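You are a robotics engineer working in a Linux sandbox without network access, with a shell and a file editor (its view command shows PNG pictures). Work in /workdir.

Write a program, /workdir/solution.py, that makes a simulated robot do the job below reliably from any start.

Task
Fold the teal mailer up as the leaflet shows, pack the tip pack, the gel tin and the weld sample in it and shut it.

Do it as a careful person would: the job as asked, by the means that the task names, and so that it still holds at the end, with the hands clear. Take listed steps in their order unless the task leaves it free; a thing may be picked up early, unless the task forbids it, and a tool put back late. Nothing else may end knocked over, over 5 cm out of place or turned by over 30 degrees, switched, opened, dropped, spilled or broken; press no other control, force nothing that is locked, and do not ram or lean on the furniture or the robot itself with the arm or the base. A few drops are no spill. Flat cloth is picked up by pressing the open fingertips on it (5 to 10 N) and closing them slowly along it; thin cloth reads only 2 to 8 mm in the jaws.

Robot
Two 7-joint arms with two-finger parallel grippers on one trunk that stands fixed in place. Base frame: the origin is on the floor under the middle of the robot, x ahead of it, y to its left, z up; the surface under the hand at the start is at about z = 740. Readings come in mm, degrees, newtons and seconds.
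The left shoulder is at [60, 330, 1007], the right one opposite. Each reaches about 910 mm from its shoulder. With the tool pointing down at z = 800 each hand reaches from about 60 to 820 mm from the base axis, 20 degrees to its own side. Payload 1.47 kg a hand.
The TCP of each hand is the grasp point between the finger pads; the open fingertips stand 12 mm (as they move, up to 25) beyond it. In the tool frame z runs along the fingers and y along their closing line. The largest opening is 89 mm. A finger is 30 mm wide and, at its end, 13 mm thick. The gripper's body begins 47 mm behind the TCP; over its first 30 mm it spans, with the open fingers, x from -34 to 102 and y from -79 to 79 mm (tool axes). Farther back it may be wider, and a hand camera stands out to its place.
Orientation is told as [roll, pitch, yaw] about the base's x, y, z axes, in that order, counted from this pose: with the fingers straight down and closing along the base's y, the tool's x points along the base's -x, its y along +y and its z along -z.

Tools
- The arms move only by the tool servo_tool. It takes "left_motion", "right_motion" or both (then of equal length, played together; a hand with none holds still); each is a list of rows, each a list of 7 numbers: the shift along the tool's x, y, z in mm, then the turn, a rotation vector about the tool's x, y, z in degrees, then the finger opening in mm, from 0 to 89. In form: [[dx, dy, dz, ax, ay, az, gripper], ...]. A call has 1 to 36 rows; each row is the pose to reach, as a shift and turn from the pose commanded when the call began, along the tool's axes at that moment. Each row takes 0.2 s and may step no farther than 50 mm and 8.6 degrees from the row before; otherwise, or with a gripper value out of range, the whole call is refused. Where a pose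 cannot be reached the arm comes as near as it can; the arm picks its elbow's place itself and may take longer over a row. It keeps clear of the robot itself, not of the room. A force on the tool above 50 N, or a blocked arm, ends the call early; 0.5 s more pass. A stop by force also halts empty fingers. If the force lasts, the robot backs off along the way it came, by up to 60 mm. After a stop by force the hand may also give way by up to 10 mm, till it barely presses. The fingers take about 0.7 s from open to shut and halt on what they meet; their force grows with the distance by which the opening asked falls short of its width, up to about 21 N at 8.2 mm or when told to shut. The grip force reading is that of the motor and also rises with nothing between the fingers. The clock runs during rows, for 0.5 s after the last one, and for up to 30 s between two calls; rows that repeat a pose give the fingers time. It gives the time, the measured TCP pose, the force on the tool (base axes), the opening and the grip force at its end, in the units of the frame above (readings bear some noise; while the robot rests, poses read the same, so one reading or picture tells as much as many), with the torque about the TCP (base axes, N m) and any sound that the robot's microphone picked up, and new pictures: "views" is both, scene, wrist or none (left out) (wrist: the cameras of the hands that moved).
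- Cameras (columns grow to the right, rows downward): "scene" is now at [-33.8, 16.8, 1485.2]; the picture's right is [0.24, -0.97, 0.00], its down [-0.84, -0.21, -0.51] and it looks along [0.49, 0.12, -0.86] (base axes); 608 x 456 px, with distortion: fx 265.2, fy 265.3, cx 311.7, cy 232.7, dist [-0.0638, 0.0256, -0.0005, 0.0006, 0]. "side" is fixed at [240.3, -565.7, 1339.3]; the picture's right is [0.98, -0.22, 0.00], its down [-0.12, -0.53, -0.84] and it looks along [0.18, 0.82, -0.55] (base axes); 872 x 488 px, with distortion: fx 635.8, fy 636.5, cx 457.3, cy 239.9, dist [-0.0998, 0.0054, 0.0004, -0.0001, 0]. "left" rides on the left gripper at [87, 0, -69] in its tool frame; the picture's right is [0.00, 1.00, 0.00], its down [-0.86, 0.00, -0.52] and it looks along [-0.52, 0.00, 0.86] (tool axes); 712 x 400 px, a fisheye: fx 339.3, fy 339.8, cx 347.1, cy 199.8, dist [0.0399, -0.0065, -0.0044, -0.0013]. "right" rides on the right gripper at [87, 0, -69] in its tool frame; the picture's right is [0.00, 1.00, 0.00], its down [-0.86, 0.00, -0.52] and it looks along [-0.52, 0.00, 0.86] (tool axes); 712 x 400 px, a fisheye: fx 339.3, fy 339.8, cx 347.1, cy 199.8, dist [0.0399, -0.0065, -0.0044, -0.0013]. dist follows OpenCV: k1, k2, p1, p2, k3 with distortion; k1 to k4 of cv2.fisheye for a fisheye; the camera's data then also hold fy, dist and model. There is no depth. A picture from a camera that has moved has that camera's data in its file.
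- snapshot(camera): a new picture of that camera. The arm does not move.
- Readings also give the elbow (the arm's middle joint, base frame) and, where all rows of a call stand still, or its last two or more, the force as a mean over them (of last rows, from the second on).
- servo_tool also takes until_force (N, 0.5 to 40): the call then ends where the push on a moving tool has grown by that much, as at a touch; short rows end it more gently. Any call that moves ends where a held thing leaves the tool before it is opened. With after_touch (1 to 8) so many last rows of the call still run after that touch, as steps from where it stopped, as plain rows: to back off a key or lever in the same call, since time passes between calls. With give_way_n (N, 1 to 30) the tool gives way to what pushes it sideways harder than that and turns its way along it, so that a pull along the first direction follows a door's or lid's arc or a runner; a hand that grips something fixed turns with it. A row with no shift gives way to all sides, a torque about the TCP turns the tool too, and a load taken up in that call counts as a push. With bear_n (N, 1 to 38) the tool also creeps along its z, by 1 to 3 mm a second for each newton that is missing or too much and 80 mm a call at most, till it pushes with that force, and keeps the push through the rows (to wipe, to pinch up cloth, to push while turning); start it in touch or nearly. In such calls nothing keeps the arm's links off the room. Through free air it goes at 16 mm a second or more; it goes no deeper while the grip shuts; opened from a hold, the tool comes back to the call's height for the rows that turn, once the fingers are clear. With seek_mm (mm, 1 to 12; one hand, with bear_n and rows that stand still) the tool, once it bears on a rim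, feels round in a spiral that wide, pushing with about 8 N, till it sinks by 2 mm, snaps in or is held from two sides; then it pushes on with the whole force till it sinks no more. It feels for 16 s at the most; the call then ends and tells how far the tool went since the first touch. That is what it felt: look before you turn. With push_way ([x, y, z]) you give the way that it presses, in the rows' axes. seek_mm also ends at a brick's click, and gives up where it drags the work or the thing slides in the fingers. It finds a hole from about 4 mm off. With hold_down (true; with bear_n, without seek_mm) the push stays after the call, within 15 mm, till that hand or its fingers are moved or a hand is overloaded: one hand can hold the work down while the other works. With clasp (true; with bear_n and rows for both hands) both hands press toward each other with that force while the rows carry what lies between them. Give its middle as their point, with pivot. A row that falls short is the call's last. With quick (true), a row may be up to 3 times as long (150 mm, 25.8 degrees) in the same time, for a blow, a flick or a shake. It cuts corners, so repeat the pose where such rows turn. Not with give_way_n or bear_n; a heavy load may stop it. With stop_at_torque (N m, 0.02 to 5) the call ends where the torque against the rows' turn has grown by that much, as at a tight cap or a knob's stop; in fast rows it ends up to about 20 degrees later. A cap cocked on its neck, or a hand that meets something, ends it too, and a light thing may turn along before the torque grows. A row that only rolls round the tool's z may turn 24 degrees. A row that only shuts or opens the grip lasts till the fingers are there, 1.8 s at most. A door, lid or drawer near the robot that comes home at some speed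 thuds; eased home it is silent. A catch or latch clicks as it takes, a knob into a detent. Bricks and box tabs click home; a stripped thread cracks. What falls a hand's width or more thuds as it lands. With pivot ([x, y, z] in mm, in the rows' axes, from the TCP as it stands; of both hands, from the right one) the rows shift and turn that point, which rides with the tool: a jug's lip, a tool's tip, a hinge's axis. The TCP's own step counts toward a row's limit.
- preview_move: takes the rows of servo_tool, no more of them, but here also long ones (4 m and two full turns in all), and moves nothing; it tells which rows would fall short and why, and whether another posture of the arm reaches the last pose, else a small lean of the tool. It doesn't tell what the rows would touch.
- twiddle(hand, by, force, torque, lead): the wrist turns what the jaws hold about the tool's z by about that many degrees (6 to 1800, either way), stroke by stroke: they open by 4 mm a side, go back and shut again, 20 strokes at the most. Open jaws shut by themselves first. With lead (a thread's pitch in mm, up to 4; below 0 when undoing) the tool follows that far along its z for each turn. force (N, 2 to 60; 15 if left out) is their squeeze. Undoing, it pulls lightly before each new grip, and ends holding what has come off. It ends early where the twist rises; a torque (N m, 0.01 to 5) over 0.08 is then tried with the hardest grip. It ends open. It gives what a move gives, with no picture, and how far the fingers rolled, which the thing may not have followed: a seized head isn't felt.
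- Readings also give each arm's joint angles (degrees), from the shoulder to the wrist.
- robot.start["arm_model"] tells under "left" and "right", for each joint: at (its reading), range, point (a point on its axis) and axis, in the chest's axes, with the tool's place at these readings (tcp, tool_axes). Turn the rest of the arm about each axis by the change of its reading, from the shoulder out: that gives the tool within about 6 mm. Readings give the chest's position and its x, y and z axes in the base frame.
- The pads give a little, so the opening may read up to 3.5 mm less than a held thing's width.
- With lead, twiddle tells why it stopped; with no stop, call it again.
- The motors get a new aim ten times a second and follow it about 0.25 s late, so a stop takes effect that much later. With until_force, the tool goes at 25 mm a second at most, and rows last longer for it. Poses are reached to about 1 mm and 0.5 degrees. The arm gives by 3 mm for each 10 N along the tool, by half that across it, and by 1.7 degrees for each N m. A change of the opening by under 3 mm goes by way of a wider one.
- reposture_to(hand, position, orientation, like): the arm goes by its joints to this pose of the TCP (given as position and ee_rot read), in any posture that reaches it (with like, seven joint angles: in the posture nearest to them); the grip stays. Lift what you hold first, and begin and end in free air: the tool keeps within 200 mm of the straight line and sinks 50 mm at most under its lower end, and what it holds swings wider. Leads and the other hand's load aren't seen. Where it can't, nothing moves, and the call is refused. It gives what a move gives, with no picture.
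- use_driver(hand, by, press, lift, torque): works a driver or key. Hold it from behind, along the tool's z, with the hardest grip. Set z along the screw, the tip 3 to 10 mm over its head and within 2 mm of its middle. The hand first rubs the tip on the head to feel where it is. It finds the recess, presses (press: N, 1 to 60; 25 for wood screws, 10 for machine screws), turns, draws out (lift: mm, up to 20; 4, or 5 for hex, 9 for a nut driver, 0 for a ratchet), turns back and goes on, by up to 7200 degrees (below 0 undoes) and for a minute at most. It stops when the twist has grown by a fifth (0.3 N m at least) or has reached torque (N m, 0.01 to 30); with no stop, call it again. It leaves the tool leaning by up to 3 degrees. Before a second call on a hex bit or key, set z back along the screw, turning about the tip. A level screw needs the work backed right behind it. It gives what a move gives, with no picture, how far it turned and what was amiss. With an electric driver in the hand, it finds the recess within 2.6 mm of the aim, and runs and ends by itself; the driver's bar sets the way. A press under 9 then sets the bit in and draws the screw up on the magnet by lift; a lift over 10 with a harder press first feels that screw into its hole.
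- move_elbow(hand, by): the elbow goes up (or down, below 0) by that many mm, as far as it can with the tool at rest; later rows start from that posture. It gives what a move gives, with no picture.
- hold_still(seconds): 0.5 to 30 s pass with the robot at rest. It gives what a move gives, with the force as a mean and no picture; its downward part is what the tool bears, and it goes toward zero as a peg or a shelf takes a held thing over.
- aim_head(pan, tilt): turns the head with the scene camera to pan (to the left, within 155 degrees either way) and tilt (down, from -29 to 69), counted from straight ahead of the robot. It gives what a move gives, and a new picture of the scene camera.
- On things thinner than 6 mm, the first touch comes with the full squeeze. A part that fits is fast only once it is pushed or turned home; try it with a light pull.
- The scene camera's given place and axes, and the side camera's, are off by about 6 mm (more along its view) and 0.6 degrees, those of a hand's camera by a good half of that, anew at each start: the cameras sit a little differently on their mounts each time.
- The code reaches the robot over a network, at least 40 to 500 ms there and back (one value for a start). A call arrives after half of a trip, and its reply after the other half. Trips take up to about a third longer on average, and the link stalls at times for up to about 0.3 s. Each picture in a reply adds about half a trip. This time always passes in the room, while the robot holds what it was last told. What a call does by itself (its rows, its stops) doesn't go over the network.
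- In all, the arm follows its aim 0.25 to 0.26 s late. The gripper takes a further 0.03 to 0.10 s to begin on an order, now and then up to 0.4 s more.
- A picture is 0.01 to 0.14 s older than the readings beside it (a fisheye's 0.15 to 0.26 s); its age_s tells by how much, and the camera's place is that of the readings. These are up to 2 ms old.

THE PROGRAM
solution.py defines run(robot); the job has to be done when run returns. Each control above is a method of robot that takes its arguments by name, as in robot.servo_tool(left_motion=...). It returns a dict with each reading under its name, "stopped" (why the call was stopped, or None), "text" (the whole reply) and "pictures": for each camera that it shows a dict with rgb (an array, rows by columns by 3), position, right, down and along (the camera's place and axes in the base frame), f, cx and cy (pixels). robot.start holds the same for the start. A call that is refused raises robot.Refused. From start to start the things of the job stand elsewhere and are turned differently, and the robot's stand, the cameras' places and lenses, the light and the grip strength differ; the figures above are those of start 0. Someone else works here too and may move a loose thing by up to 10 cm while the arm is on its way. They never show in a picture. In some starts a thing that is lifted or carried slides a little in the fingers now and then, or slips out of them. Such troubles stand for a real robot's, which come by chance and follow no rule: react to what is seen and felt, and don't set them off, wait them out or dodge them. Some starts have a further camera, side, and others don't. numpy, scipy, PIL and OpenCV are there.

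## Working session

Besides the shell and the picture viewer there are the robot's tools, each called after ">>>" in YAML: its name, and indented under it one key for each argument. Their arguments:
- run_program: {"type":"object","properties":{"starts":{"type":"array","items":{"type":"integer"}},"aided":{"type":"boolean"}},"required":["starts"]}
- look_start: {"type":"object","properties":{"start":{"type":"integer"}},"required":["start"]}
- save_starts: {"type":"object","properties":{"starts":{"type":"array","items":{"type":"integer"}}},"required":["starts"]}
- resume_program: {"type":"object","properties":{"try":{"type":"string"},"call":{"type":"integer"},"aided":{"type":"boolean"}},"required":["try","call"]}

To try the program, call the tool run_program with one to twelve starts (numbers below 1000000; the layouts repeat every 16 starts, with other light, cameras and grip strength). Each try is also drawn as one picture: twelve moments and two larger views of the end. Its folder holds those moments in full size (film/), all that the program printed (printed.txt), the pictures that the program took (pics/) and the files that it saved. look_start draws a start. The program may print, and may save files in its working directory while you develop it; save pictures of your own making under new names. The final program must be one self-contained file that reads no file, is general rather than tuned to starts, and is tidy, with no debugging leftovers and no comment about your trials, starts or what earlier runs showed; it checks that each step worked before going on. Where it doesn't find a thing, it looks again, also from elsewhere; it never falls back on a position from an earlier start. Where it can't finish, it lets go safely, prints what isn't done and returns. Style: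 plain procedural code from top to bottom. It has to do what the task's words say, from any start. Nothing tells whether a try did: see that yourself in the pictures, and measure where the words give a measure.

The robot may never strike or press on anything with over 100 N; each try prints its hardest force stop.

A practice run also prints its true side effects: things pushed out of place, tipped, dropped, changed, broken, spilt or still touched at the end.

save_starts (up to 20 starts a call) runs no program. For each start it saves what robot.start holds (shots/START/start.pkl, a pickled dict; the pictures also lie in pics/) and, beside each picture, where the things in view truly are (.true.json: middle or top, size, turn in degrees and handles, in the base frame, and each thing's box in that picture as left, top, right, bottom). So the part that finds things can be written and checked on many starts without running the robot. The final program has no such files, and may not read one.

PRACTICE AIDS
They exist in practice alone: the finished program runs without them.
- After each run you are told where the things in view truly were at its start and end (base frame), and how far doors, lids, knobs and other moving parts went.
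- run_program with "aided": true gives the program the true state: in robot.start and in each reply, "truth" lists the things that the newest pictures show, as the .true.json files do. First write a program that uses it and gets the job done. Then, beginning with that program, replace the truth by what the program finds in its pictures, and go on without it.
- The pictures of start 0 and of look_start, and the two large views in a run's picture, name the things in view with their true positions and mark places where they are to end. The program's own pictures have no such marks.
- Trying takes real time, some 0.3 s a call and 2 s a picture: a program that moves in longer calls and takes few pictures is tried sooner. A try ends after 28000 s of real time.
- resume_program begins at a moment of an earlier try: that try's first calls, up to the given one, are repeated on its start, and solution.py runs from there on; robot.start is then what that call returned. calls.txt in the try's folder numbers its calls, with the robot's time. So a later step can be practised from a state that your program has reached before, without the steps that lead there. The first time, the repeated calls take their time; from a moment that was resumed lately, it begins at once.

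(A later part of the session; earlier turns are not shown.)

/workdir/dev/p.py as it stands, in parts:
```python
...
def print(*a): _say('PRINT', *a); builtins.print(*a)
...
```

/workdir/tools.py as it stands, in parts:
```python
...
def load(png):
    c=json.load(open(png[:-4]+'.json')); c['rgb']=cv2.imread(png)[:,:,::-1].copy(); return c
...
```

View /workdir/runs/070_start144/film.png

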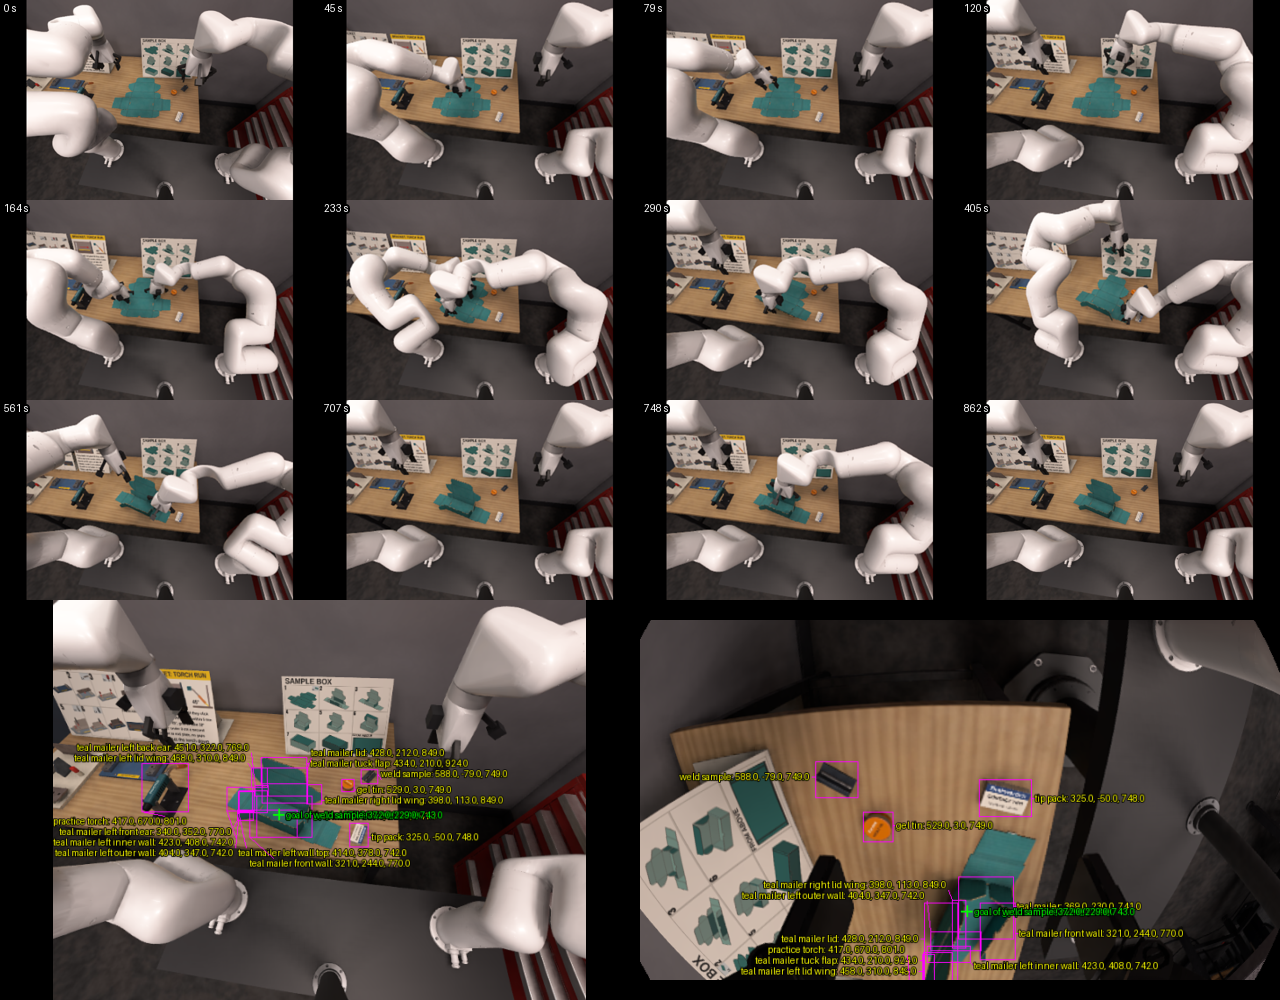

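```bash
cd /workdir && cat > tmp/st.py <<'E'
import pickle,glob,numpy as np
for r in sorted(glob.glob('/workdir/runs/06[5-9]*')+glob.glob('/workdir/runs/070*')):
    out=[]
    for c in ('fold_back','fold_ears_right','fold_ears_left','square_walls','fold_side_left','fold_side_right','pack_weldsample'):
        try: T=pickle.load(open(r+'/cp_%s.pkl'%c,'rb'))['truth']
        except Exception: continue
        g=lambda n: T.get('teal mailer '+n,{}).get('now',np.nan)
        b,l=g('back wall'),g('lid'); v=51.5+58*np.cos(np.radians(b))+150*np.cos(np.radians(b+l))
        out.append('%2.0f/%2.0f v%2.0f'%(b,l,v)+(' e%2.0f/%2.0f'%(g('right front ear'),g('right back ear')) if c=='fold_ears_right' else ''))
    if out: print(r.split('/')[-1].ljust(13),' | '.join(out))
E
python3 tmp/st.py; sed -n '205,223p' runs/070_start149/log.txt | cut -c1-200; sed -n '165,184p' runs/070_start144/log.txt | cut -c1-200; cat runs/068_start135/printed.txt
```

```text
065_start80   85/ 2 v64 | 77/ 1 v97 e83/81 | 80/ 1 v86 | 86/ 2 v62 | 83/ 2 v73 | 83/ 2 v72 | 83/ 2 v72
065_start81   86/ 1 v62 | 78/ 0 v93 e83/82 | 79/ 0 v89 | 87/ 1 v60 | 86/ 1 v62 | 84/ 1 v72 | 84/ 1 v72
065_start82   86/ 3 v57 | 78/ 2 v87 e83/82 | 79/ 2 v87 | 87/ 3 v55 | 86/ 3 v60 | 83/ 3 v68 | 83/ 3 v68
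065_start83   86/ 4 v55 | 77/ 3 v93 e83/79 | 80/ 3 v80 | 87/ 4 v53 | 84/ 4 v65 | 84/ 4 v64 | 84/ 4 v64
065_start84   85/ 3 v61 | 78/ 2 v89 e85/82 | 78/ 2 v89 | 86/ 3 v60 | 84/ 3 v68 | 84/ 3 v64 | 84/ 3 v64
065_start85   86/ 1 v61 | 78/ 0 v94 e84/82 | 78/ 0 v93 | 87/ 2 v59 | 83/ 1 v72 | 84/ 1 v71 | 84/ 1 v71
065_start86   86/ 3 v60 | 78/ 2 v91 e83/80 | 80/ 2 v85 | 86/ 3 v58 | 86/ 2 v59 | 84/ 2 v67 | 84/ 2 v67
065_start89   85/ 1 v65 | 78/ 0 v94 e83/81 | 79/ 0 v91 | 86/ 1 v64 | 83/ 1 v75 | 84/ 1 v72 | 84/ 1 v72
065_start90   86/ 1 v61 | 78/ 0 v94 e84/81 | 80/ 0 v87 | 87/ 1 v60 | 86/ 1 v62 | 84/ 1 v71 | 84/ 1 v71
065_start91   85/ 2 v64 | 78/ 1 v91 e85/81 | 80/ 1 v87 | 86/ 2 v62 | 83/ 2 v72 | 84/ 2 v69 | 84/ 2 v69
065_start92   85/ 1 v66 | 78/ 0 v94 e84/82 | 79/ 0 v91 | 86/ 1 v63 | 82/ 1 v76 | 84/ 1 v72 | 84/ 1 v72
065_start94   86/ 1 v63 | 78/ 0 v95 e84/82 | 80/ 0 v87 | 86/ 1 v61 | 83/ 1 v75 | 84/ 1 v72 | 84/ 1 v72
066_start100  85/ 1 v67 | 78/ 0 v94 e83/82 | 79/ 0 v92 | 85/ 1 v65 | 83/ 1 v75 | 84/ 1 v72 | 84/ 1 v72
066_start101  85/ 2 v65 | 78/ 1 v91 e84/81 | 79/ 0 v89 | 86/ 2 v63 | 85/ 1 v65 | 84/ 1 v71 | 84/ 1 v71
066_start102  86/ 2 v61 | 78/ 0 v93 e85/82 | 79/ 0 v89 | 86/ 2 v60 | 84/ 2 v68 | 86/ 2 v63 | 86/ 2 v63
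066_start103  87/ 1 v60 | 79/ 0 v92 e84/82 | 79/ 0 v89 | 87/ 2 v58 | 84/ 1 v71 | 85/ 1 v69 | 85/ 1 v69
066_start104  86/ 4 v56 | 79/ 3 v83 e84/81 | 79/ 3 v84 | 86/ 4 v54 | 83/ 4 v67 | 84/ 4 v65
066_start106  86/ 2 v59 | 79/ 0 v91 e83/81 | 80/ 0 v88 | 87/ 2 v58 | 84/ 2 v70 | 84/ 2 v69 | 84/ 2 v69
066_start108  87/ 1 v58 | 78/ 0 v92 e84/83 | 78/ 0 v94 | 88/ 1 v57 | 87/ 1 v58 | 85/ 1 v68 | 85/ 1 v68
066_start109  88/ 2 v55 | 79/ 1 v87 e87/81 | 79/ 1 v88 | 88/ 2 v53 | 88/ 2 v54 | 86/ 2 v62 | 86/ 2 v62
066_start111  86/ 1 v62 | 79/ 0 v91 e84/82 | 78/ 0 v92 | 87/ 1 v60 | 83/ 1 v72 | 85/ 1 v68 | 85/ 1 v68
066_start96   84/ 1 v68 | 77/ 0 v96 e83/81 | 79/ 0 v92 | 85/ 1 v67 | 82/ 1 v78 | 83/ 1 v73 | 83/ 1 v73
066_start97   86/ 1 v61 | 78/ 0 v94 e83/81 | 79/ 0 v91 | 87/ 2 v59 | 83/ 1 v74 | 83/ 1 v73 | 83/ 1 v73
066_start99   86/ 3 v60 | 78/ 2 v91 e83/82 | 76/ 2 v96 | 86/ 3 v59 | 86/ 3 v60 | 83/ 2 v70 | 83/ 2 v70
067_start104  86/ 3 v57 | 79/ 2 v86 e84/82 | 80/ 2 v83 | 87/ 3 v56 | 82/ 2 v74 | 84/ 2 v68 | 84/ 2 v68
067_start114  87/ 2 v59 | 79/ 1 v89 e85/83 | 79/ 1 v89 | 87/ 2 v57 | 84/ 2 v68 | 84/ 2 v68 | 84/ 2 v68
067_start115  86/ 1 v61 | 79/ 0 v91 e84/82 | 79/ 0 v90 | 87/ 2 v59 | 86/ 1 v61 | 84/ 1 v72 | 84/ 1 v72
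067_start116  87/ 4 v52 | 79/ 4 v82 e86/80 | 80/ 4 v79 | 87/ 5 v48 | 84/ 5 v59 | 85/ 5 v57
067_start117  87/ 4 v52 | 79/ 3 v83 e85/82 | 80/ 3 v78 | 87/ 4 v50 | 84/ 4 v62 | 85/ 4 v59 | 85/ 4 v59
067_start119  86/ 2 v61 | 77/ 1 v96 e83/82 | 80/ 1 v87 | 86/ 2 v60 | 84/ 2 v70 | 84/ 2 v68 | 84/ 2 v68
067_start120  86/ 2 v62 | 77/ 1 v97 e86/81 | 79/ 1 v90 | 86/ 2 v61 | 86/ 2 v62 | 84/ 2 v69 | 84/ 2 v69
067_start121  85/ 1 v65 | 78/ 0 v92 e84/80 | 80/ 0 v88 | 86/ 1 v63 | 86/ 1 v64 | 84/ 1 v71 | 84/ 1 v71
067_start123  87/ 4 v52 | 78/ 4 v84 e84/79 | 81/ 3 v77 | 87/ 4 v50 | 83/ 4 v65 | 84/ 4 v63 | 84/ 4 v63
067_start124  86/ 1 v61 | 79/ 0 v89 e84/83 | 81/ 0 v84 | 87/ 1 v59 | 86/ 1 v62 | 84/ 1 v70 | 84/ 1 v70
067_start125  87/ 2 v57 | 79/ 1 v89 e86/83 | 81/ 1 v83 | 87/ 2 v56 | 87/ 2 v56 | 85/ 2 v65 | 85/ 2 v65
067_start126  86/ 2 v63 | 78/ 0 v92 e85/82 | 79/ 0 v90 | 86/ 2 v63 | 86/ 2 v64 | 84/ 1 v69 | 84/ 1 v69
069_start134  88/ 1 v56 | 80/ 0 v86 e84/82 | 80/ 0 v86 | 88/ 1 v55 | 84/ 1 v70 | 86/ 1 v65 | 86/ 1 v65
069_start135  87/ 1 v60 | 78/ 0 v93 e86/83 | 79/ 0 v89 | 87/ 2 v58 | 84/ 1 v69 | 85/ 1 v68 | 85/ 1 v68
069_start140  85/ 4 v58 | 78/ 3 v88 e84/81 | 80/ 3 v82 | 86/ 4 v57 | 86/ 4 v58 | 84/ 4 v62 | 84/ 4 v62
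069_start141  86/ 2 v59 | 79/ 1 v88 e84/82 | 79/ 1 v89 | 86/ 2 v58 | 86/ 2 v62 | 84/ 2 v67 | 84/ 2 v67
069_start142  86/ 3 v57 | 79/ 2 v87 e83/81 | 81/ 2 v81 | 87/ 3 v55 | 83/ 2 v70 | 84/ 2 v68 | 84/ 2 v68
069_start143  86/ 2 v61 | 76/ 0 v99 e82/82 | 79/ 0 v88 | 87/ 2 v60 | 83/ 1 v74 | 84/ 1 v71 | 84/ 1 v71
070_start144  86/ 2 v59 | 80/ 1 v87 e88/81
070_start145  86/ 1 v61 | 79/ 0 v92 e84/82 | 80/ 0 v87 | 87/ 2 v59 | 87/ 1 v60 | 84/ 1 v70 | 84/ 1 v71
070_start146  87/ 1 v59 | 78/ 1 v91 e85/82 | 80/ 0 v86 | 87/ 1 v59 | 87/ 1 v60 | 84/ 1 v69 | 84/ 1 v70
070_start147  85/ 1 v65 | 78/ 0 v94 e84/81 | 79/ 0 v90 | 86/ 2 v63 | 82/ 1 v76 | 84/ 1 v71 | 84/ 1 v71
070_start148  86/ 1 v63 | 78/ 0 v93 e84/82 | 80/ 0 v86 | 86/ 2 v61 | 83/ 1 v73 | 84/ 1 v71
070_start149  86/ 8 v45
445 press_on<fold_back r [182 -18  78] F [-1  0  0] g 40.5 e2.0   
448 press_on<fold_back r [183 -18  14] F [0 0 0] g 40.5 e1.2 base:3  
449 press_on<fold_back r [182 -18   8] F [2 0 8] g 41.0 e4.2 base:0  
450 bear<press_on r [182 -18   8] F [ 4 -1 16] g 41.4 gf3 e7.8   
451 bear<press_on r [182 -17   7] F [ 8 -2 23] g 42.2 gf5 e10.1   
  look look<look err [ 1.4  0.9 -0.6] {'left front ear': 16, 'right front ear': 15} mis 0.03 {'back wall': 17, 'lid': -1} 2s
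457 fold_back<achieve l [ 30 275  44] F [ 1  0 -1] g 0.0 gf20 e1.4   
459 fold_back<achieve l [ 28 148 167] F [-1  3  4] g 0.0 gf21 e2.9 back wall:47, lid:20, tuck flap:6, x:426, y:263  
462 fold_back<achieve l [ 30 -42 125] F [0 1 0] g 0.0 gf21 e0.7 back wall:116, tuck flap:2  
464 fold_back<achieve l [ 30  20 157] F [-1  0  0] g 0.0 gf21 e1.0 back wall:94, lid:14  
465 fold_back<achieve l [29 44 84] F [0 2 0] g 0.0 gf20 e1.7 back wall:95, lid:13  
468 fold_back<achieve l [28 19 32] F [0 2 8] g 0.0 gf21 e4.8 back wall:138, lid:10, left back ear:-4, right back ear:-4  
469 bear<set_crease l [29 20 31] F [0 1 8] g 0.0 gf21 e5.2 left back ear:-6, right back ear:-6  
470 bear<set_crease l [29 21 28] F [ 0  2 12] g 0.0 gf20 e6.9 back wall:141, left back ear:-9, right back ear:-9  
471 bear<set_crease l [29 21 27] F [ 0  2 13] g 0.0 gf21 e6.8 left back ear:-12, right back ear:-12  
475 bear<set_crease l [29 21 25] F [ 0  2 12] g 0.0 gf21 e6.5 back wall:144, left back ear:-17, right back ear:-17  
476 bear<set_crease l [29 21 24] F [ 0  1 14] g 0.0 gf21 e7.1   
482 fold_back<achieve l [29 84 62] F [0 0 0] g 0.0 gf20 e1.2 back wall:86, lid:8, left back ear:-7, right back ear:-7, yaw:-101  
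484 fold_back<achieve l [ 29 125 261] F [ 1 -1  0] g 0.0 gf20 e1.3   
402 press_on<fold_back r [180 -20  78] F [1 0 0] g 39.9 e2.7   
405 press_on<fold_back r [181 -20  13] F [0 0 0] g 39.9 e1.7 base:3  
407 press_on<fold_back r [181 -19   8] F [ 2  1 11] g 40.3 e4.0 base:0  
408 bear<press_on r [181 -19   7] F [ 4 -1 17] g 41.4 gf4 e6.8   
409 bear<press_on r [181 -18   7] F [ 7 -1 24] g 42.0 gf5 e9.0   
  look look<look err [0.3 0.6 0.2] {'left front ear': 18, 'right front ear': 18} mis 0.03 {'back wall': 23, 'lid': -2} 2s
416 fold_back<achieve l [ 30 270  61] F [1 0 0] g 0.2 gf18 e0.7   
419 fold_back<achieve l [ 28 150 168] F [-1  3  4] g 0.2 gf18 e4.6 back wall:52, lid:14, tuck flap:5, x:385  
422 fold_back<achieve l [ 29 -41 124] F [1 2 0] g 0.2 gf17 e1.4 back wall:123, lid:9, tuck flap:2  
424 fold_back<achieve l [ 30  21 155] F [-1  1  1] g 0.2 gf18 e1.2 back wall:100, lid:6  
425 fold_back<achieve l [29 44 84] F [0 0 1] g 0.2 gf18 e1.3 lid:4  
429 fold_back<achieve l [29 21 31] F [0 1 9] g 0.2 gf18 e4.9 back wall:139, lid:2, left back ear:-5, right back ear:-5  
430 bear<set_crease l [29 21 30] F [0 1 8] g 0.2 gf18 e5.0 back wall:140, left back ear:-8, right back ear:-8  
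431 bear<set_crease l [29 22 27] F [ 0  2 14] g 0.2 gf18 e6.5 back wall:142, left back ear:-11, right back ear:-11  
436 bear<set_crease l [29 22 26] F [ 0  2 10] g 0.2 gf18 e5.9 back wall:144, left back ear:-17, right back ear:-17  
437 bear<set_crease l [29 22 25] F [ 1  3 12] g 0.2 gf18 e6.2   
438 bear<set_crease l [29 22 24] F [ 0  2 14] g 0.2 gf19 e7.0 back wall:145, left back ear:-20, right back ear:-20, y:226  
444 fold_back<achieve l [29 85 61] F [1 0 0] g 0.2 gf17 e1.8 back wall:87, left back ear:-9, right back ear:-9  
447 fold_back<achieve l [ 29 124 261] F [-1  0 -1] g 0.2 gf17 e1.4   
450 lift_off<fold_back r [184 -18 149] F [-1  0  0] g 47.9 e1.4   
Trouble with raising the front wall: the right hand cannot reach its place.
Trouble with turning the right ears in: stopped in row 2 (left hand): the force on the tool passed its limit at 50 N (the readings are from after the stop); the commanded pose is now the measured one.
Trouble with packing the gel tin: the gel tin has moved.
The mailer is folded, packed and shut.
```

```bash
cd /workdir && grep -E "FORCE|ARRIVED|PRINT" runs/070_start14[5-8]/log.txt | cut -c16-230; W=190 ./lg2 70 148 "checkpoint fold_side_right" "PRINT Trouble with packing the gel tin: the right" | grep -v "posture\|hover<" | sed 's/stops so far.*N//' | cut -c1-200 | head -90
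```

```text
45/log.txt:FORCE drop tip pack -5
45/log.txt:PRINT Trouble with packing the tip pack: forced.
45/log.txt:ARRIVED tip pack True {'tip': ([-3, 1, 11], -95, 0), 'gel': ([455, 155, 9], -66, 0), 'wel': ([318, 176, 9], -166, 0)}
45/log.txt:FORCE drop gel tin 125
45/log.txt:PRINT Trouble with packing the gel tin: forced.
45/log.txt:ARRIVED gel tin False {'tip': ([-4, 0, 11], -96, 0), 'gel': ([123, 4, 9], 70, 0), 'wel': ([317, 174, 9], -167, 0)}
45/log.txt:ARRIVED gel tin True {'tip': ([-5, 0, 11], -96, 0), 'gel': ([40, 2, 20], 71, 22), 'wel': ([317, 174, 9], -167, 0)}
45/log.txt:FORCE near weld sample 136 55 39
45/log.txt:PRINT Trouble with packing the weld sample: forced.
45/log.txt:ARRIVED weld sample False {'tip': ([-4, 0, 11], -96, 0), 'gel': ([41, 2, 20], 71, 22), 'wel': ([224, 59, 9], -52, 0)}
45/log.txt:ARRIVED weld sample True {'tip': ([-4, 0, 11], -95, 0), 'gel': ([41, 1, 20], 72, 22), 'wel': ([-46, 0, 12], -101, 0)}
45/log.txt:PRINT The mailer is folded, packed and shut.
46/log.txt:FORCE drop tip pack 45
46/log.txt:PRINT Trouble with packing the tip pack: forced.
46/log.txt:ARRIVED tip pack True {'tip': ([46, -6, 11], -92, 0), 'gel': ([224, 229, 9], -161, 0), 'wel': ([411, 8, 9], -152, 0)}
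46/log.txt:FORCE drop gel tin 125
46/log.txt:PRINT Trouble with packing the gel tin: forced.
46/log.txt:ARRIVED gel tin False {'tip': ([46, -6, 11], -92, 0), 'gel': ([127, -4, 9], -96, 0), 'wel': ([411, 8, 9], -152, 0)}
46/log.txt:ARRIVED gel tin True {'tip': ([45, -6, 11], -92, 0), 'gel': ([0, 1, 12], -98, 0), 'wel': ([410, 7, 9], -152, 0)}
46/log.txt:FORCE near weld sample 134 -10 27
46/log.txt:PRINT Trouble with packing the weld sample: forced.
46/log.txt:ARRIVED weld sample False {'tip': ([46, -6, 11], -92, 0), 'gel': ([1, 2, 12], -98, 0), 'wel': ([131, -7, 9], -62, 0)}
46/log.txt:ARRIVED weld sample True {'tip': ([46, -6, 11], -92, 0), 'gel': ([2, 2, 12], -98, 0), 'wel': ([-42, -1, 12], -89, 0)}
46/log.txt:PRINT Trouble with folding the lid's left wing: a finger met the side wall.
46/log.txt:PRINT The mailer is folded, packed and shut.
47/log.txt:FORCE drop tip pack 105
47/log.txt:PRINT Trouble with packing the tip pack: forced.
47/log.txt:ARRIVED tip pack False {'tip': ([126, -1, 8], 90, 180), 'gel': ([448, 27, 9], -158, 0), 'wel': ([377, 140, 9], 80, 0)}
47/log.txt:ARRIVED tip pack True {'tip': ([-41, 1, 11], 90, 180), 'gel': ([448, 26, 9], -158, 0), 'wel': ([377, 139, 9], 80, 0)}
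47/log.txt:FORCE near gel tin 124 -10 -19
47/log.txt:PRINT Trouble with packing the gel tin: forced.
47/log.txt:ARRIVED gel tin False {'tip': ([-41, 1, 11], 90, 180), 'gel': ([124, -9, 9], -108, 0), 'wel': ([377, 140, 9], 80, 0)}
47/log.txt:ARRIVED gel tin True {'tip': ([-41, 1, 11], 90, 180), 'gel': ([42, -1, 12], -104, 0), 'wel': ([377, 139, 9], 80, 0)}
47/log.txt:FORCE drop weld sample 125
47/log.txt:PRINT Trouble with packing the weld sample: forced.
47/log.txt:ARRIVED weld sample False {'tip': ([-41, 2, 11], 90, 180), 'gel': ([42, 0, 12], -104, 0), 'wel': ([120, -1, 9], 87, 0)}
47/log.txt:PRINT Trouble with packing the weld sample: the weld sample lies too near the box.
47/log.txt:ARRIVED weld sample False {'tip': ([-41, 2, 11], 90, 180), 'gel': ([42, 0, 12], -104, 0), 'wel': ([120, -1, 9], 86, 0)}
47/log.txt:PRINT Trouble with packing the weld sample: the weld sample lies too near the box.
47/log.txt:ARRIVED weld sample False {'tip': ([-41, 2, 11], 90, 180), 'gel': ([42, 0, 12], -104, 0), 'wel': ([120, -1, 9], 86, 0)}
47/log.txt:ARRIVED weld sample True {'tip': ([-42, 1, 11], 90, 180), 'gel': ([43, 0, 12], -104, 0), 'wel': ([0, -1, 12], 89, 0)}
47/log.txt:PRINT Trouble with shutting the lid: the lid stands at 47 degrees.
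47/log.txt:PRINT The mailer is folded, packed and shut.
48/log.txt:FORCE near tip pack 132 90 14
48/log.txt:PRINT Trouble with packing the tip pack: forced.
48/log.txt:ARRIVED tip pack False {'tip': ([133, 95, 8], -79, 0), 'gel': ([481, 166, 9], -6, 0), 'wel': ([354, 336, 9], -19, 0)}
48/log.txt:PRINT Trouble with packing the tip pack: the mailer has moved.
48/log.txt:ARRIVED tip pack False {'tip': ([355, 120, 8], -101, 0), 'gel': ([668, 95, 9], -24, 0), 'wel': ([598, 295, 9], -37, 0)}
48/log.txt:PRINT Trouble with packing the tip pack: the right hand cannot reach its place.
48/log.txt:ARRIVED tip pack True {'tip': ([24, 4, 11], -96, 0), 'gel': ([671, 89, 9], -24, 0), 'wel': ([603, 290, 9], -37, 0)}
48/log.txt:FORCE drop gel tin 125
48/log.txt:PRINT Trouble with packing the gel tin: forced.
48/log.txt:ARRIVED gel tin False {'tip': ([24, 4, 11], -96, 0), 'gel': ([131, -2, 9], 84, 0), 'wel': ([603, 290, 9], -37, 0)}
48/log.txt:PRINT Trouble with packing the gel tin: the right hand cannot reach its place.
48/log.txt:ARRIVED gel tin False {'tip': ([24, 4, 11], -96, 0), 'gel': ([20, -1, 29], 89, 0), 'wel': ([603, 290, 9], -37, 0)}
48/log.txt:PRINT Trouble with packing the gel tin: the gel tin is not to be seen.
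48/log.txt:ARRIVED gel tin False {'tip': ([24, 4, 11], -96, 0), 'gel': ([21, -1, 29], 89, 0), 'wel': ([603, 290, 9], -37, 0)}
48/log.txt:PRINT Trouble with packing the gel tin: the gel tin is not to be seen.
48/log.txt:PRINT Not done: packing the gel tin, and whatever comes after it.
== checkpoint fold_side_R 867.6 real 1668 err [0.4 1.7 0.1] {L bk ear:-8, R bk ear:-8}
 item tip pack scene [432. -177. 102.] ([434.0, -178.0, 748.0], 100.0, 0) score 0.75
 item tip pack R [435. -177. 99.] ([434.0, -178.0, 748.0], 100.0, 0) score 0.92
896 pick<pack r [355 149 76] F [0 0 0] g 66.0 e1.7 
 item tip pack R [435. -174. 102.] ([434.0, -178.0, 748.0], 100.0, 0) score 0.84
900 pick<pack r [351 149 37] F [-1 -1 1] g 66.0 e1.8 
 item tip pack R [435. -174. 99.] ([434.0, -178.0, 748.0], 100.0, 0) score 0.75
904 pick<pack r [352 149 31] F [0 0 -1] g 66.0 e1.8 
905 pick<pack r [353 150 7] F [-1 0 0] g 66.0 e1.6 
907 pick<pack r [353 150 2] F [0 -1 -1] g 39.8 gf28 e1.6 
909 pick<pack r [353 149 87] F [1 0 -2] g 39.8 gf28 e0.7 
909 lay_in<pack r [353 149 87] F [1 0 -1] g 39.8 gf28 e0.5 
912 travel<lay_in r [250 -9 90] F [-1 0 -1] g 39.8 gf28 e0.9 
FORCE near tip pack 132 90 14
914 travel<lay_in r [229 91 89] F [0 0 -2] g 39.8 gf28 e1.2 
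918 lay_in<pack r [229 89 5] F [0 0 -2] g 39.8 gf28 e1.8 
918 lay_in<pack r [230 90 8] F [1 0 0] g 52.4 e1.1 
919 lay_in<pack r [228 92 89] F [1 1 0] g 52.4 e4.2 
930 lay_in<pack r [231 90 24] F [0 1 2] g 0.2 gf23 e0.0 stopped in row 7 (R hand): changed by as much as was asked
931 bear<lay_in r [230 89 24] F [1 0 3] g 0.2 gf22 e2.3 
932 bear<lay_in r [230 89 24] F [1 -1 3] g 0.2 gf23 e3.0 
933 bear<lay_in r [229 89 24] F [3 -2 11] g 0.2 gf23 e5.3 
934 bear<lay_in r [229 89 24] F [3 -1 8] g 0.2 gf23 e3.9 
934 bear<lay_in r [229 89 24] F [2 0 4] g 0.2 gf22 e2.8 
939 lay_in<pack r [133 90 24] F [2 -1 4] g 0.2 gf23 e2.0 
940 lay_in<pack r [223 90 122] F [1 0 0] g 0.2 gf22 e0.9 
PRINT Trouble with packing the tip pack:forced.
942 let_go r [223 91 122] F [0 0 0] g 12.1 e1.2 
943 let_go r [254 101 170] F [0 0 0] g 12.1 e2.8 
 look look_afresh err [1.5 0.4 -0.1] {L fr ear:-7, L bk ear:-9, R bk ear:-8} mis 0.00 {bk:81, base:-1, fr:84, lid:3} 13s
973 travel<has_arrived r [-2 -22 129] F [0 0 0] g 88.9 e3.1 
 look has_arrived<has_arrived err [-0.2 1.1 0.2] {L fr ear:-7, L bk ear:-9, R bk ear:-8} mis 0.01 {} 0s
977 has_arrived<has_arrived r [250 -19 133] F [-1 0 0] g 88.9 e2.7 
ARRIVED tip pack False {tip:([133, 95, 8], -79, 0), gel:([481, 166, 9], -6, 0), wel:([354, 336, 9], -19, 0)}
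 item tip pack scene [465. 48. 162.] ([466.0, 49.0, 748.0], 169.0, 0) score 0.74
996 slide_clear<pick r [138 94 34] F [0 0 0] g 0.0 gf23 e0.8 
998 slide_clear<pick r [138 94 24] F [0 0 2] g 0.0 gf22 e0.0 stopped in row 6 (R hand): changed by as much as was asked
998 bear<slide_clear r [138 94 24] F [3 -2 5] g 0.0 gf23 e1.3 
1001 slide_clear<pick r [183 95 24] F [-2 0 3] g 0.0 gf23 e1.9 
1002 slide_clear<pick r [243 95 122] F [0 0 0] g 0.0 gf22 e1.5 
 item tip pack scene [450. 9. 168.] ([452.0, 8.0, 748.0], 166.0, 0) score 0.86
 item tip pack R [450. 9. 165.] ([452.0, 8.0, 748.0], 166.0, 0) score 0.87
1024 pick<pack r [175 94 79] F [0 0 0] g 66.2 e2.5 
 item tip pack R [450. 9. 165.] ([452.0, 8.0, 748.0], 166.0, 0) score 0.84
1027 pick<pack r [177 90 36] F [0 -1 -2] g 66.2 e4.7 base:24, lid:5, R lid wing:-1, x:364, y:266, yaw:-101 
 item tip pack R [447. 12. 165.] ([452.0, 8.0, 748.0], 166.0, 0) score 0.66
1031 pick<pack r [174 89 34] F [0 0 0] g 66.2 e1.8 base:0, x:345, y:262, yaw:-106 
1033 pick<pack r [174 90 8] F [0 0 0] g 66.2 e0.8 
1035 pick<pack r [174 90 3] F [0 0 0] g 40.3 gf28 e0.9 
1036 pick<pack r [175 91 88] F [-1 0 -1] g 40.3 gf28 e1.1 
1037 lay_in<lay_in r [248 90 90] F [-1 -1 0] g 40.3 gf28 e3.2 
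1039 travel<lay_in r [248 -9 91] F [0 0 -1] g 40.3 gf28 e2.6 
 look lay_in<lay_in err [0.7 0.7 -0.3] {L fr ear:-7, L bk ear:-9, R fr ear:-6, R bk ear:-8, R top:-6} mis 0.00 {} 3s
1046 travel<lay_in r [-37 0 91] F [-1 -1 -1] g 40.3 gf28 e3.5 R lid wing:0, x:360, y:373, yaw:-94 
 look look<look err [0.9 0.5 -0.4] {L fr ear:-6, L bk ear:-8, R fr ear:-6, R bk ear:-8, R top:-7} mis 0.01 {} 4s
PRINT Trouble with packing the tip pack:the mailer has moved.
1055 travel<let_go r [351 113 28] F [-1 0 0] g 40.3 gf29 e3.2 
1057 let_go r [354 112 3] F [0 0 0] g 40.3 gf27 e1.2 
1058 let_go r [354 112 5] F [0 0 0] g 52.2 e0.1 
1060 let_go r [354 114 66] F [1 -1 0] g 52.2 e1.6 
 look look_afresh err [0.3 0.3 -0.3] {L fr ear:-6, L bk ear:-8, R fr ear:-7, R bk ear:-9, R top:-7} mis 0.02 {bk:83, base:0, fr:86, lid:5} 19s
1095 travel<has_arrived r [2 -21 132] F [1 0 -1] g 88.6 e3.0 
 look has_arrived<has_arrived err [0.2 0.5 -0.5] {L fr ear:-6, L bk ear:-8, R fr ear:-7, R bk ear:-9, R top:-7} mis 0.00 {} 1s
1099 has_arrived<has_arrived r [248 -21 130] F [0 -1 0] g 88.6 e1.8 
ARRIVED tip pack False {tip:([355, 120, 8], -101, 0), gel:([668, 95, 9], -24, 0), wel:([598, 295, 9], -37, 0)}
 item tip pack scene [450. 12. 165.] ([452.0, 10.0, 748.0], 165.0, 0) score 0.86
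 item tip pack R [450. 12. 165.] ([452.0, 10.0, 748.0], 165.0, 0) score 0.87
1122 pick<pack r [354 119 77] F [0 0 0] g 65.7 e1.8 
 item tip pack R [450. 12. 165.] ([452.0, 10.0, 748.0], 165.0, 0) score 0.82
1126 pick<pack r [354 116 37] F [0 0 1] g 65.7 e1.9 
 item tip pack R [447. 12. 165.] ([452.0, 10.0, 748.0], 165.0, 0) score 0.65
1129 pick<pack r [354 114 31] F [0 0 0] g 65.7 e1.6 
1131 pick<pack r [355 114 6] F [0 0 1] g 65.7 e1.9 
1132 pick<pack r [355 114 1] F [0 -1 0] g 40.2 gf28 e1.8 
1134 pick<pack r [354 113 86] F [0 -1 -1] g 40.2 gf28 e2.3 
1134 lay_in<lay_in r [354 113 86] F [0 -1 -2] g 40.2 gf28 e2.5 
1136 travel<lay_in r [249 -11 91] F [1 0 -1] g 40.2 gf28 e1.8 
 look lay_in<lay_in err [0.4 1.1 -0.6] {L bk ear:-8, R fr ear:-7, R bk ear:-9, R top:-7} mis 0.00 {} 1s
1141 travel<lay_in r [21 -2 87] F [0 0 -1] g 40.2 gf28 e0.0 R hand out of reach, approached as far as the arm can:row 8 (row 8:the arm is stretched; short by 26.0 mm and 1.0 degrees)
PRINT Trouble with packing the tip pack:the R hand cannot reach its place.
1142 travel<let_go r [25 -2 110] F [-1 0 -1] g 40.2 gf27 e0.0 R hand out of reach, approached as far as the arm can:row 1 (row 1:the arm is stretched; short by 12.0 mm and 0.0 degrees)
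1143 let_go r [25 -2 112] F [0 0 0] g 52.5 e0.2 y:375 heard:thud
1144 let_go r [27 -3 127] F [0 0 0] g 52.5 e0.0 R hand out of reach, approached as far as the arm can:row 2 (row 2:the arm is stretched; short by 14.0 mm and 0.0 degrees)
 look look_afresh err [-0.4 0.6 0.3] {L bk ear:-7, R fr ear:-7, R bk ear:-9, R top:-8} mis 0.02 {bk:86, base:1, fr:85, lid:2} 20s
1179 travel<has_arrived r [1 -19 130] F [-1 -1 0] g 88.8 e1.6 
 look has_arrived<has_arrived err [-0.6 0.3 0. ] {L bk ear:-7, R fr ear:-7, R bk ear:-9, R top:-7} mis 0.01 {} 1s
1183 has_arrived<has_arrived r [251 -18 131] F [1 0 0] g 88.8 e1.9 
ARRIVED tip pack True {tip:([24, 4, 11], -96, 0), gel:([671, 89, 9], -24, 0), wel:([603, 290, 9], -37, 0)}
== checkpoint pack_tippack 1184.1 real 2132 err [-0.6 0.3 0. ] {L bk ear:-7, R fr ear:-7, R bk ear:-9, R top:-7}
 item gel tin scene [402. -297. 0.] ([403.0, -300.0, 749.0], -118.0, 0) score 0.86
```

```bash
cd /workdir && grep -n -B14 -A3 "a finger met the side" runs/070_start146/log.txt | cut -c1-220; grep -A6 "^2[0-9][0-9] .*raise_front<achieve r" runs/070_start149/log.txt | head -1 | cut -c1-500;  for f in runs/06[6-9]*/log.txt runs/070*/log.txt; do echo "$(echo $f | cut -d/ -f2) $(grep GOAL $f| tr -d "{}':,") $(sed -n '/checkpoint place_blank/,/checkpoint raise_front/p' $f | grep posture | sed -n '3,4p' | tr -d '\n' | sed 's/  */ /g') $(sed -n '/checkpoint place_blank/,/checkpoint raise_front/p' $f | grep -o 'would meet[^)]*' | head -2 | tr '\n' ' ')"; done | cut -c1-230
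```

```text
697-1541 travel<hover l [-213  -48  329] F [0 0 0] g 88.5 e0.6   
698-  posture left [ 17 -26 -30 120 -13  84  82]
699-1544 hover<hover r [165  50 284] F [-1  0  0] g 88.9 e2.9   
700-1548 travel<hover r [417 149 329] F [0 0 0] g 88.9 e0.2   
701-  posture right [-115   28  146  120  -15   85  126]
702-1549 hover<hover r [417 149 315] F [ 1 -1  0] g 30.3 e0.4   
703-1556 travel<hover r [160 -44 129] F [1 1 0] g 30.3 e1.2   
704-  posture right [ -1  27  76 118 -44  63 -67]
705-1558 hover<hover l [-213  -48  319] F [ 0  0 -1] g 57.7 e0.6   
706-1562 travel<hover l [-154  114  139] F [0 0 0] g 57.7 e3.1   
707-  posture left [-29  28  10  98  30  85  42]
708-  look look<look err [-1.6 -0.3 -0.2] {'left front ear': -7, 'left back ear': -9, 'right front ear': -7, 'right back ear': -12, 'right wall top': -10} mis 0.01 {'back wall': 87, 'lid': 0, 'left lid wing': 0} 4s
709-1568 pinch_wall<fold_wing r [ 89 -30  84] F [ 0  0 -1] g 30.3 e1.5   
710-1571 pinch_wall<fold_wing r [ 89 -29  38] F [-1  0  0] g 30.3 e0.0 front wall:90  stopped in row 10 (right hand): the force on the tool changed by as much as was asked; the commanded pose now lies on the row's line, 
711:PRINT Trouble with folding the lid's left wing: a finger met the side wall.
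712-1572 let_go<achieve l [-154  115  141] F [ 0 -1  0] g 69.8 e0.0   
713-1574 let_go<achieve l [-197  115  183] F [0 1 0] g 69.8 e0.7   
714-1575 let_go<achieve r [ 89 -29  39] F [0 0 0] g 42.4 e0.0   
228 raise_front<achieve r [ 44 -54  86] F [ 1 -9  3] g 51.3 gf4 e0.0 base:28, front wall:8, back wall:28, x:432  right hand out of reach, approached as far as the arm can: row 18 (row 18: the arm would meet the other arm; short by 5.0 mm and 0.0 degrees)
066_start100 GOAL x 415 y 205 yaw -111  posture right [ 30 33 45 94 -32 65 15] posture left [-46 35 68 108 -3 72 -1] 
066_start101 GOAL x 430 y 240 yaw -106  posture right [ 37 37 39 85 -31 67 8] posture left [-52 35 68 108 -3 72 -1] 
066_start102 GOAL x 385 y 265 yaw -103  posture right [ 43 38 38 84 -31 68 12] posture left [-69 32 80 119 -2 70 -2] 
066_start103 GOAL x 420 y 260 yaw -103  posture right [ 38 38 39 84 -32 67 5] posture left [-58 35 71 110 -3 71 1] 
066_start104 GOAL x 380 y 270 yaw -103  posture right [ 44 38 38 84 -30 68 10] posture left [-72 32 82 121 -3 70 -2] 
066_start106 GOAL x 350 y 190 yaw -118  posture right [ 26 31 54 102 -34 65 29] posture left [-56 33 81 120 -3 69 -1] 
066_start108 GOAL x 370 y 205 yaw -114  posture right [ 29 31 50 98 -32 65 21] posture left [-59 33 80 119 -3 68 0] 
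066_start109 GOAL x 370 y 235 yaw -109  posture right [ 36 34 45 93 -32 66 18] posture left [-67 33 83 122 -3 68 0] 
066_start111 GOAL x 380 y 275 yaw -102  posture right [ 43 37 38 85 -31 67 8] posture left [-73 33 82 121 -3 69 0] 
066_start96 GOAL x 380 y 225 yaw -110  posture right [ 35 33 44 93 -32 66 16] posture left [-61 33 79 118 -3 70 0] 
066_start97 GOAL x 380 y 245 yaw -107  posture right [ 38 36 43 90 -32 66 14] posture left [-65 34 79 118 -3 69 0] 
066_start99 GOAL x 420 y 250 yaw -105  posture right [ 39 38 39 84 -32 68 10] posture left [-57 34 72 111 -4 72 -2] 
067_start104 GOAL x 380 y 270 yaw -103  posture right [ 43 38 39 84 -31 68 12] posture left [-72 32 82 121 -3 70 -2] 
067_start114 GOAL x 380 y 245 yaw -107  posture right [ 38 35 42 90 -32 66 16] posture left [-65 33 81 119 -4 70 -1] 
067_start115 GOAL x 420 y 250 yaw -105  posture right [ 41 38 36 83 -30 68 11] posture left [-53 35 69 109 -4 73 -3] 
067_start116 GOAL x 385 y 210 yaw -112  posture right [ 32 33 47 95 -32 65 20] posture left [-57 33 77 117 -3 69 0] 
067_start117 GOAL x 430 y 240 yaw -106  posture right [ 38 37 38 86 -30 66 8] posture left [-52 36 68 108 -4 72 -1] 
067_start119 GOAL x 420 y 240 yaw -106  posture right [ 37 37 40 86 -32 67 10] posture left [-54 35 71 110 -3 72 -1] 
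067_start120 GOAL x 380 y 265 yaw -103  posture right [ 43 37 39 86 -31 67 11] posture left [105 -32 -96 123 -2 69 -2] 
067_start121 GOAL x 370 y 230 yaw -110  posture right [ 36 35 46 92 -33 66 21] posture left [-65 33 82 121 -3 69 -2] 
067_start123 GOAL x 380 y 245 yaw -107  posture right [ 37 36 43 90 -33 66 15] posture left [-65 33 80 119 -3 70 -1] 
067_start124 GOAL x 375 y 235 yaw -109  posture right [ 36 34 44 92 -32 66 17] posture left [-65 33 81 120 -3 69 -1] 
067_start125 GOAL x 375 y 245 yaw -107  posture right [ 37 34 44 92 -33 66 15] posture left [108 -31 -96 124 -1 67 -2] 
067_start126 GOAL x 390 y 245 yaw -106  posture right [ 38 36 41 89 -32 66 11] posture left [-63 34 78 117 -3 69 0] 
069_start134 GOAL x 380 y 245 yaw -107  posture right [ 34 33 46 95 -32 65 14] posture left [-66 31 80 120 0 68 0] 
069_start135 GOAL x 420 y 260 yaw -103  posture right [ 38 38 39 84 -31 67 3] posture left [-58 35 70 110 -3 70 1] 
069_start140 GOAL x 375 y 225 yaw -110  posture right [ 34 33 46 94 -32 66 16] posture left [-63 33 81 120 -3 68 0] 
069_start141 GOAL x 370 y 235 yaw -109  posture right [ 36 34 46 92 -33 67 18] posture left [-69 32 84 123 -2 68 0] 
069_start142 GOAL x 375 y 220 yaw -111  posture right [ 32 32 47 96 -32 65 18] posture left [-62 33 80 119 -3 68 0] 
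069_start143 GOAL x 380 y 275 yaw -102  posture right [ 44 38 37 84 -30 68 9] posture left [-73 32 82 121 -3 70 -1] 
070_start144 GOAL x 385 y 225 yaw -110  posture right [ 34 34 45 93 -32 66 15] posture left [-61 34 78 117 -4 69 0] 
070_start145 GOAL x 380 y 245 yaw -107  posture right [ 37 35 43 90 -32 66 12] posture left [-65 34 80 119 -4 69 1] 
070_start146 GOAL x 385 y 240 yaw -107  posture right [ 36 35 44 91 -33 66 17] posture left [-64 33 80 119 -4 69 -1] 
070_start147 GOAL x 420 y 250 yaw -105  posture right [ 39 39 39 83 -32 68 12] posture left [-56 35 72 111 -4 72 -2] 
070_start148 GOAL x 420 y 205 yaw -111  posture right [ 31 34 45 92 -32 66 16] posture left [-44 36 67 106 -4 73 -1] 
070_start149 GOAL x 420 y 260 yaw -103  posture right [ 41 40 37 81 -31 68 8] posture left [ 35 20 -37 107 35 84 -32] would meet the other arm; short by 5.0 mm and 0.0 degrees would meet the other arm; short by 11.0 mm and 0.0 deg
```

```bash
cd /workdir && grep -n -E "^10(1[0-9]|2[0-9]|3[0-9]|4[0-9]) |posture" runs/070_start148/log.txt | awk -F: '$1>395 && $1<470' | grep -A12 -B3 "^[0-9]*:102" | cut -c1-200 | head -30; grep -E " 10(3[5-9]|4[0-9])\.[0-9]" runs/070_start148/calls.txt | cut -c1-300; ls runs/070_start148/v10[2-5]*; head -3 runs/070_start148/calls.txt
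```

```text
611 1036.2 s servo_tool
612 1037.1 s servo_tool
613 1038.7 s servo_tool
614 1039.8 s hold_still
615 1039.8 s snapshot
616 1040.0 s snapshot
617 1045.5 s servo_tool
618 1046.6 s hold_still
619 1046.7 s snapshot
620 1046.8 s snapshot
runs/070_start148/v1021_spot_item-spot_item.pkl
runs/070_start148/v1025_spot_item-spot_item.pkl
runs/070_start148/v1028_spot_item-spot_item.pkl
runs/070_start148/v1039_lay_in-lay_in.pkl
runs/070_start148/v1046_look-look.pkl
1 1.0 s servo_tool
2 6.6 s reposture_to
3 7.8 s servo_tool
```

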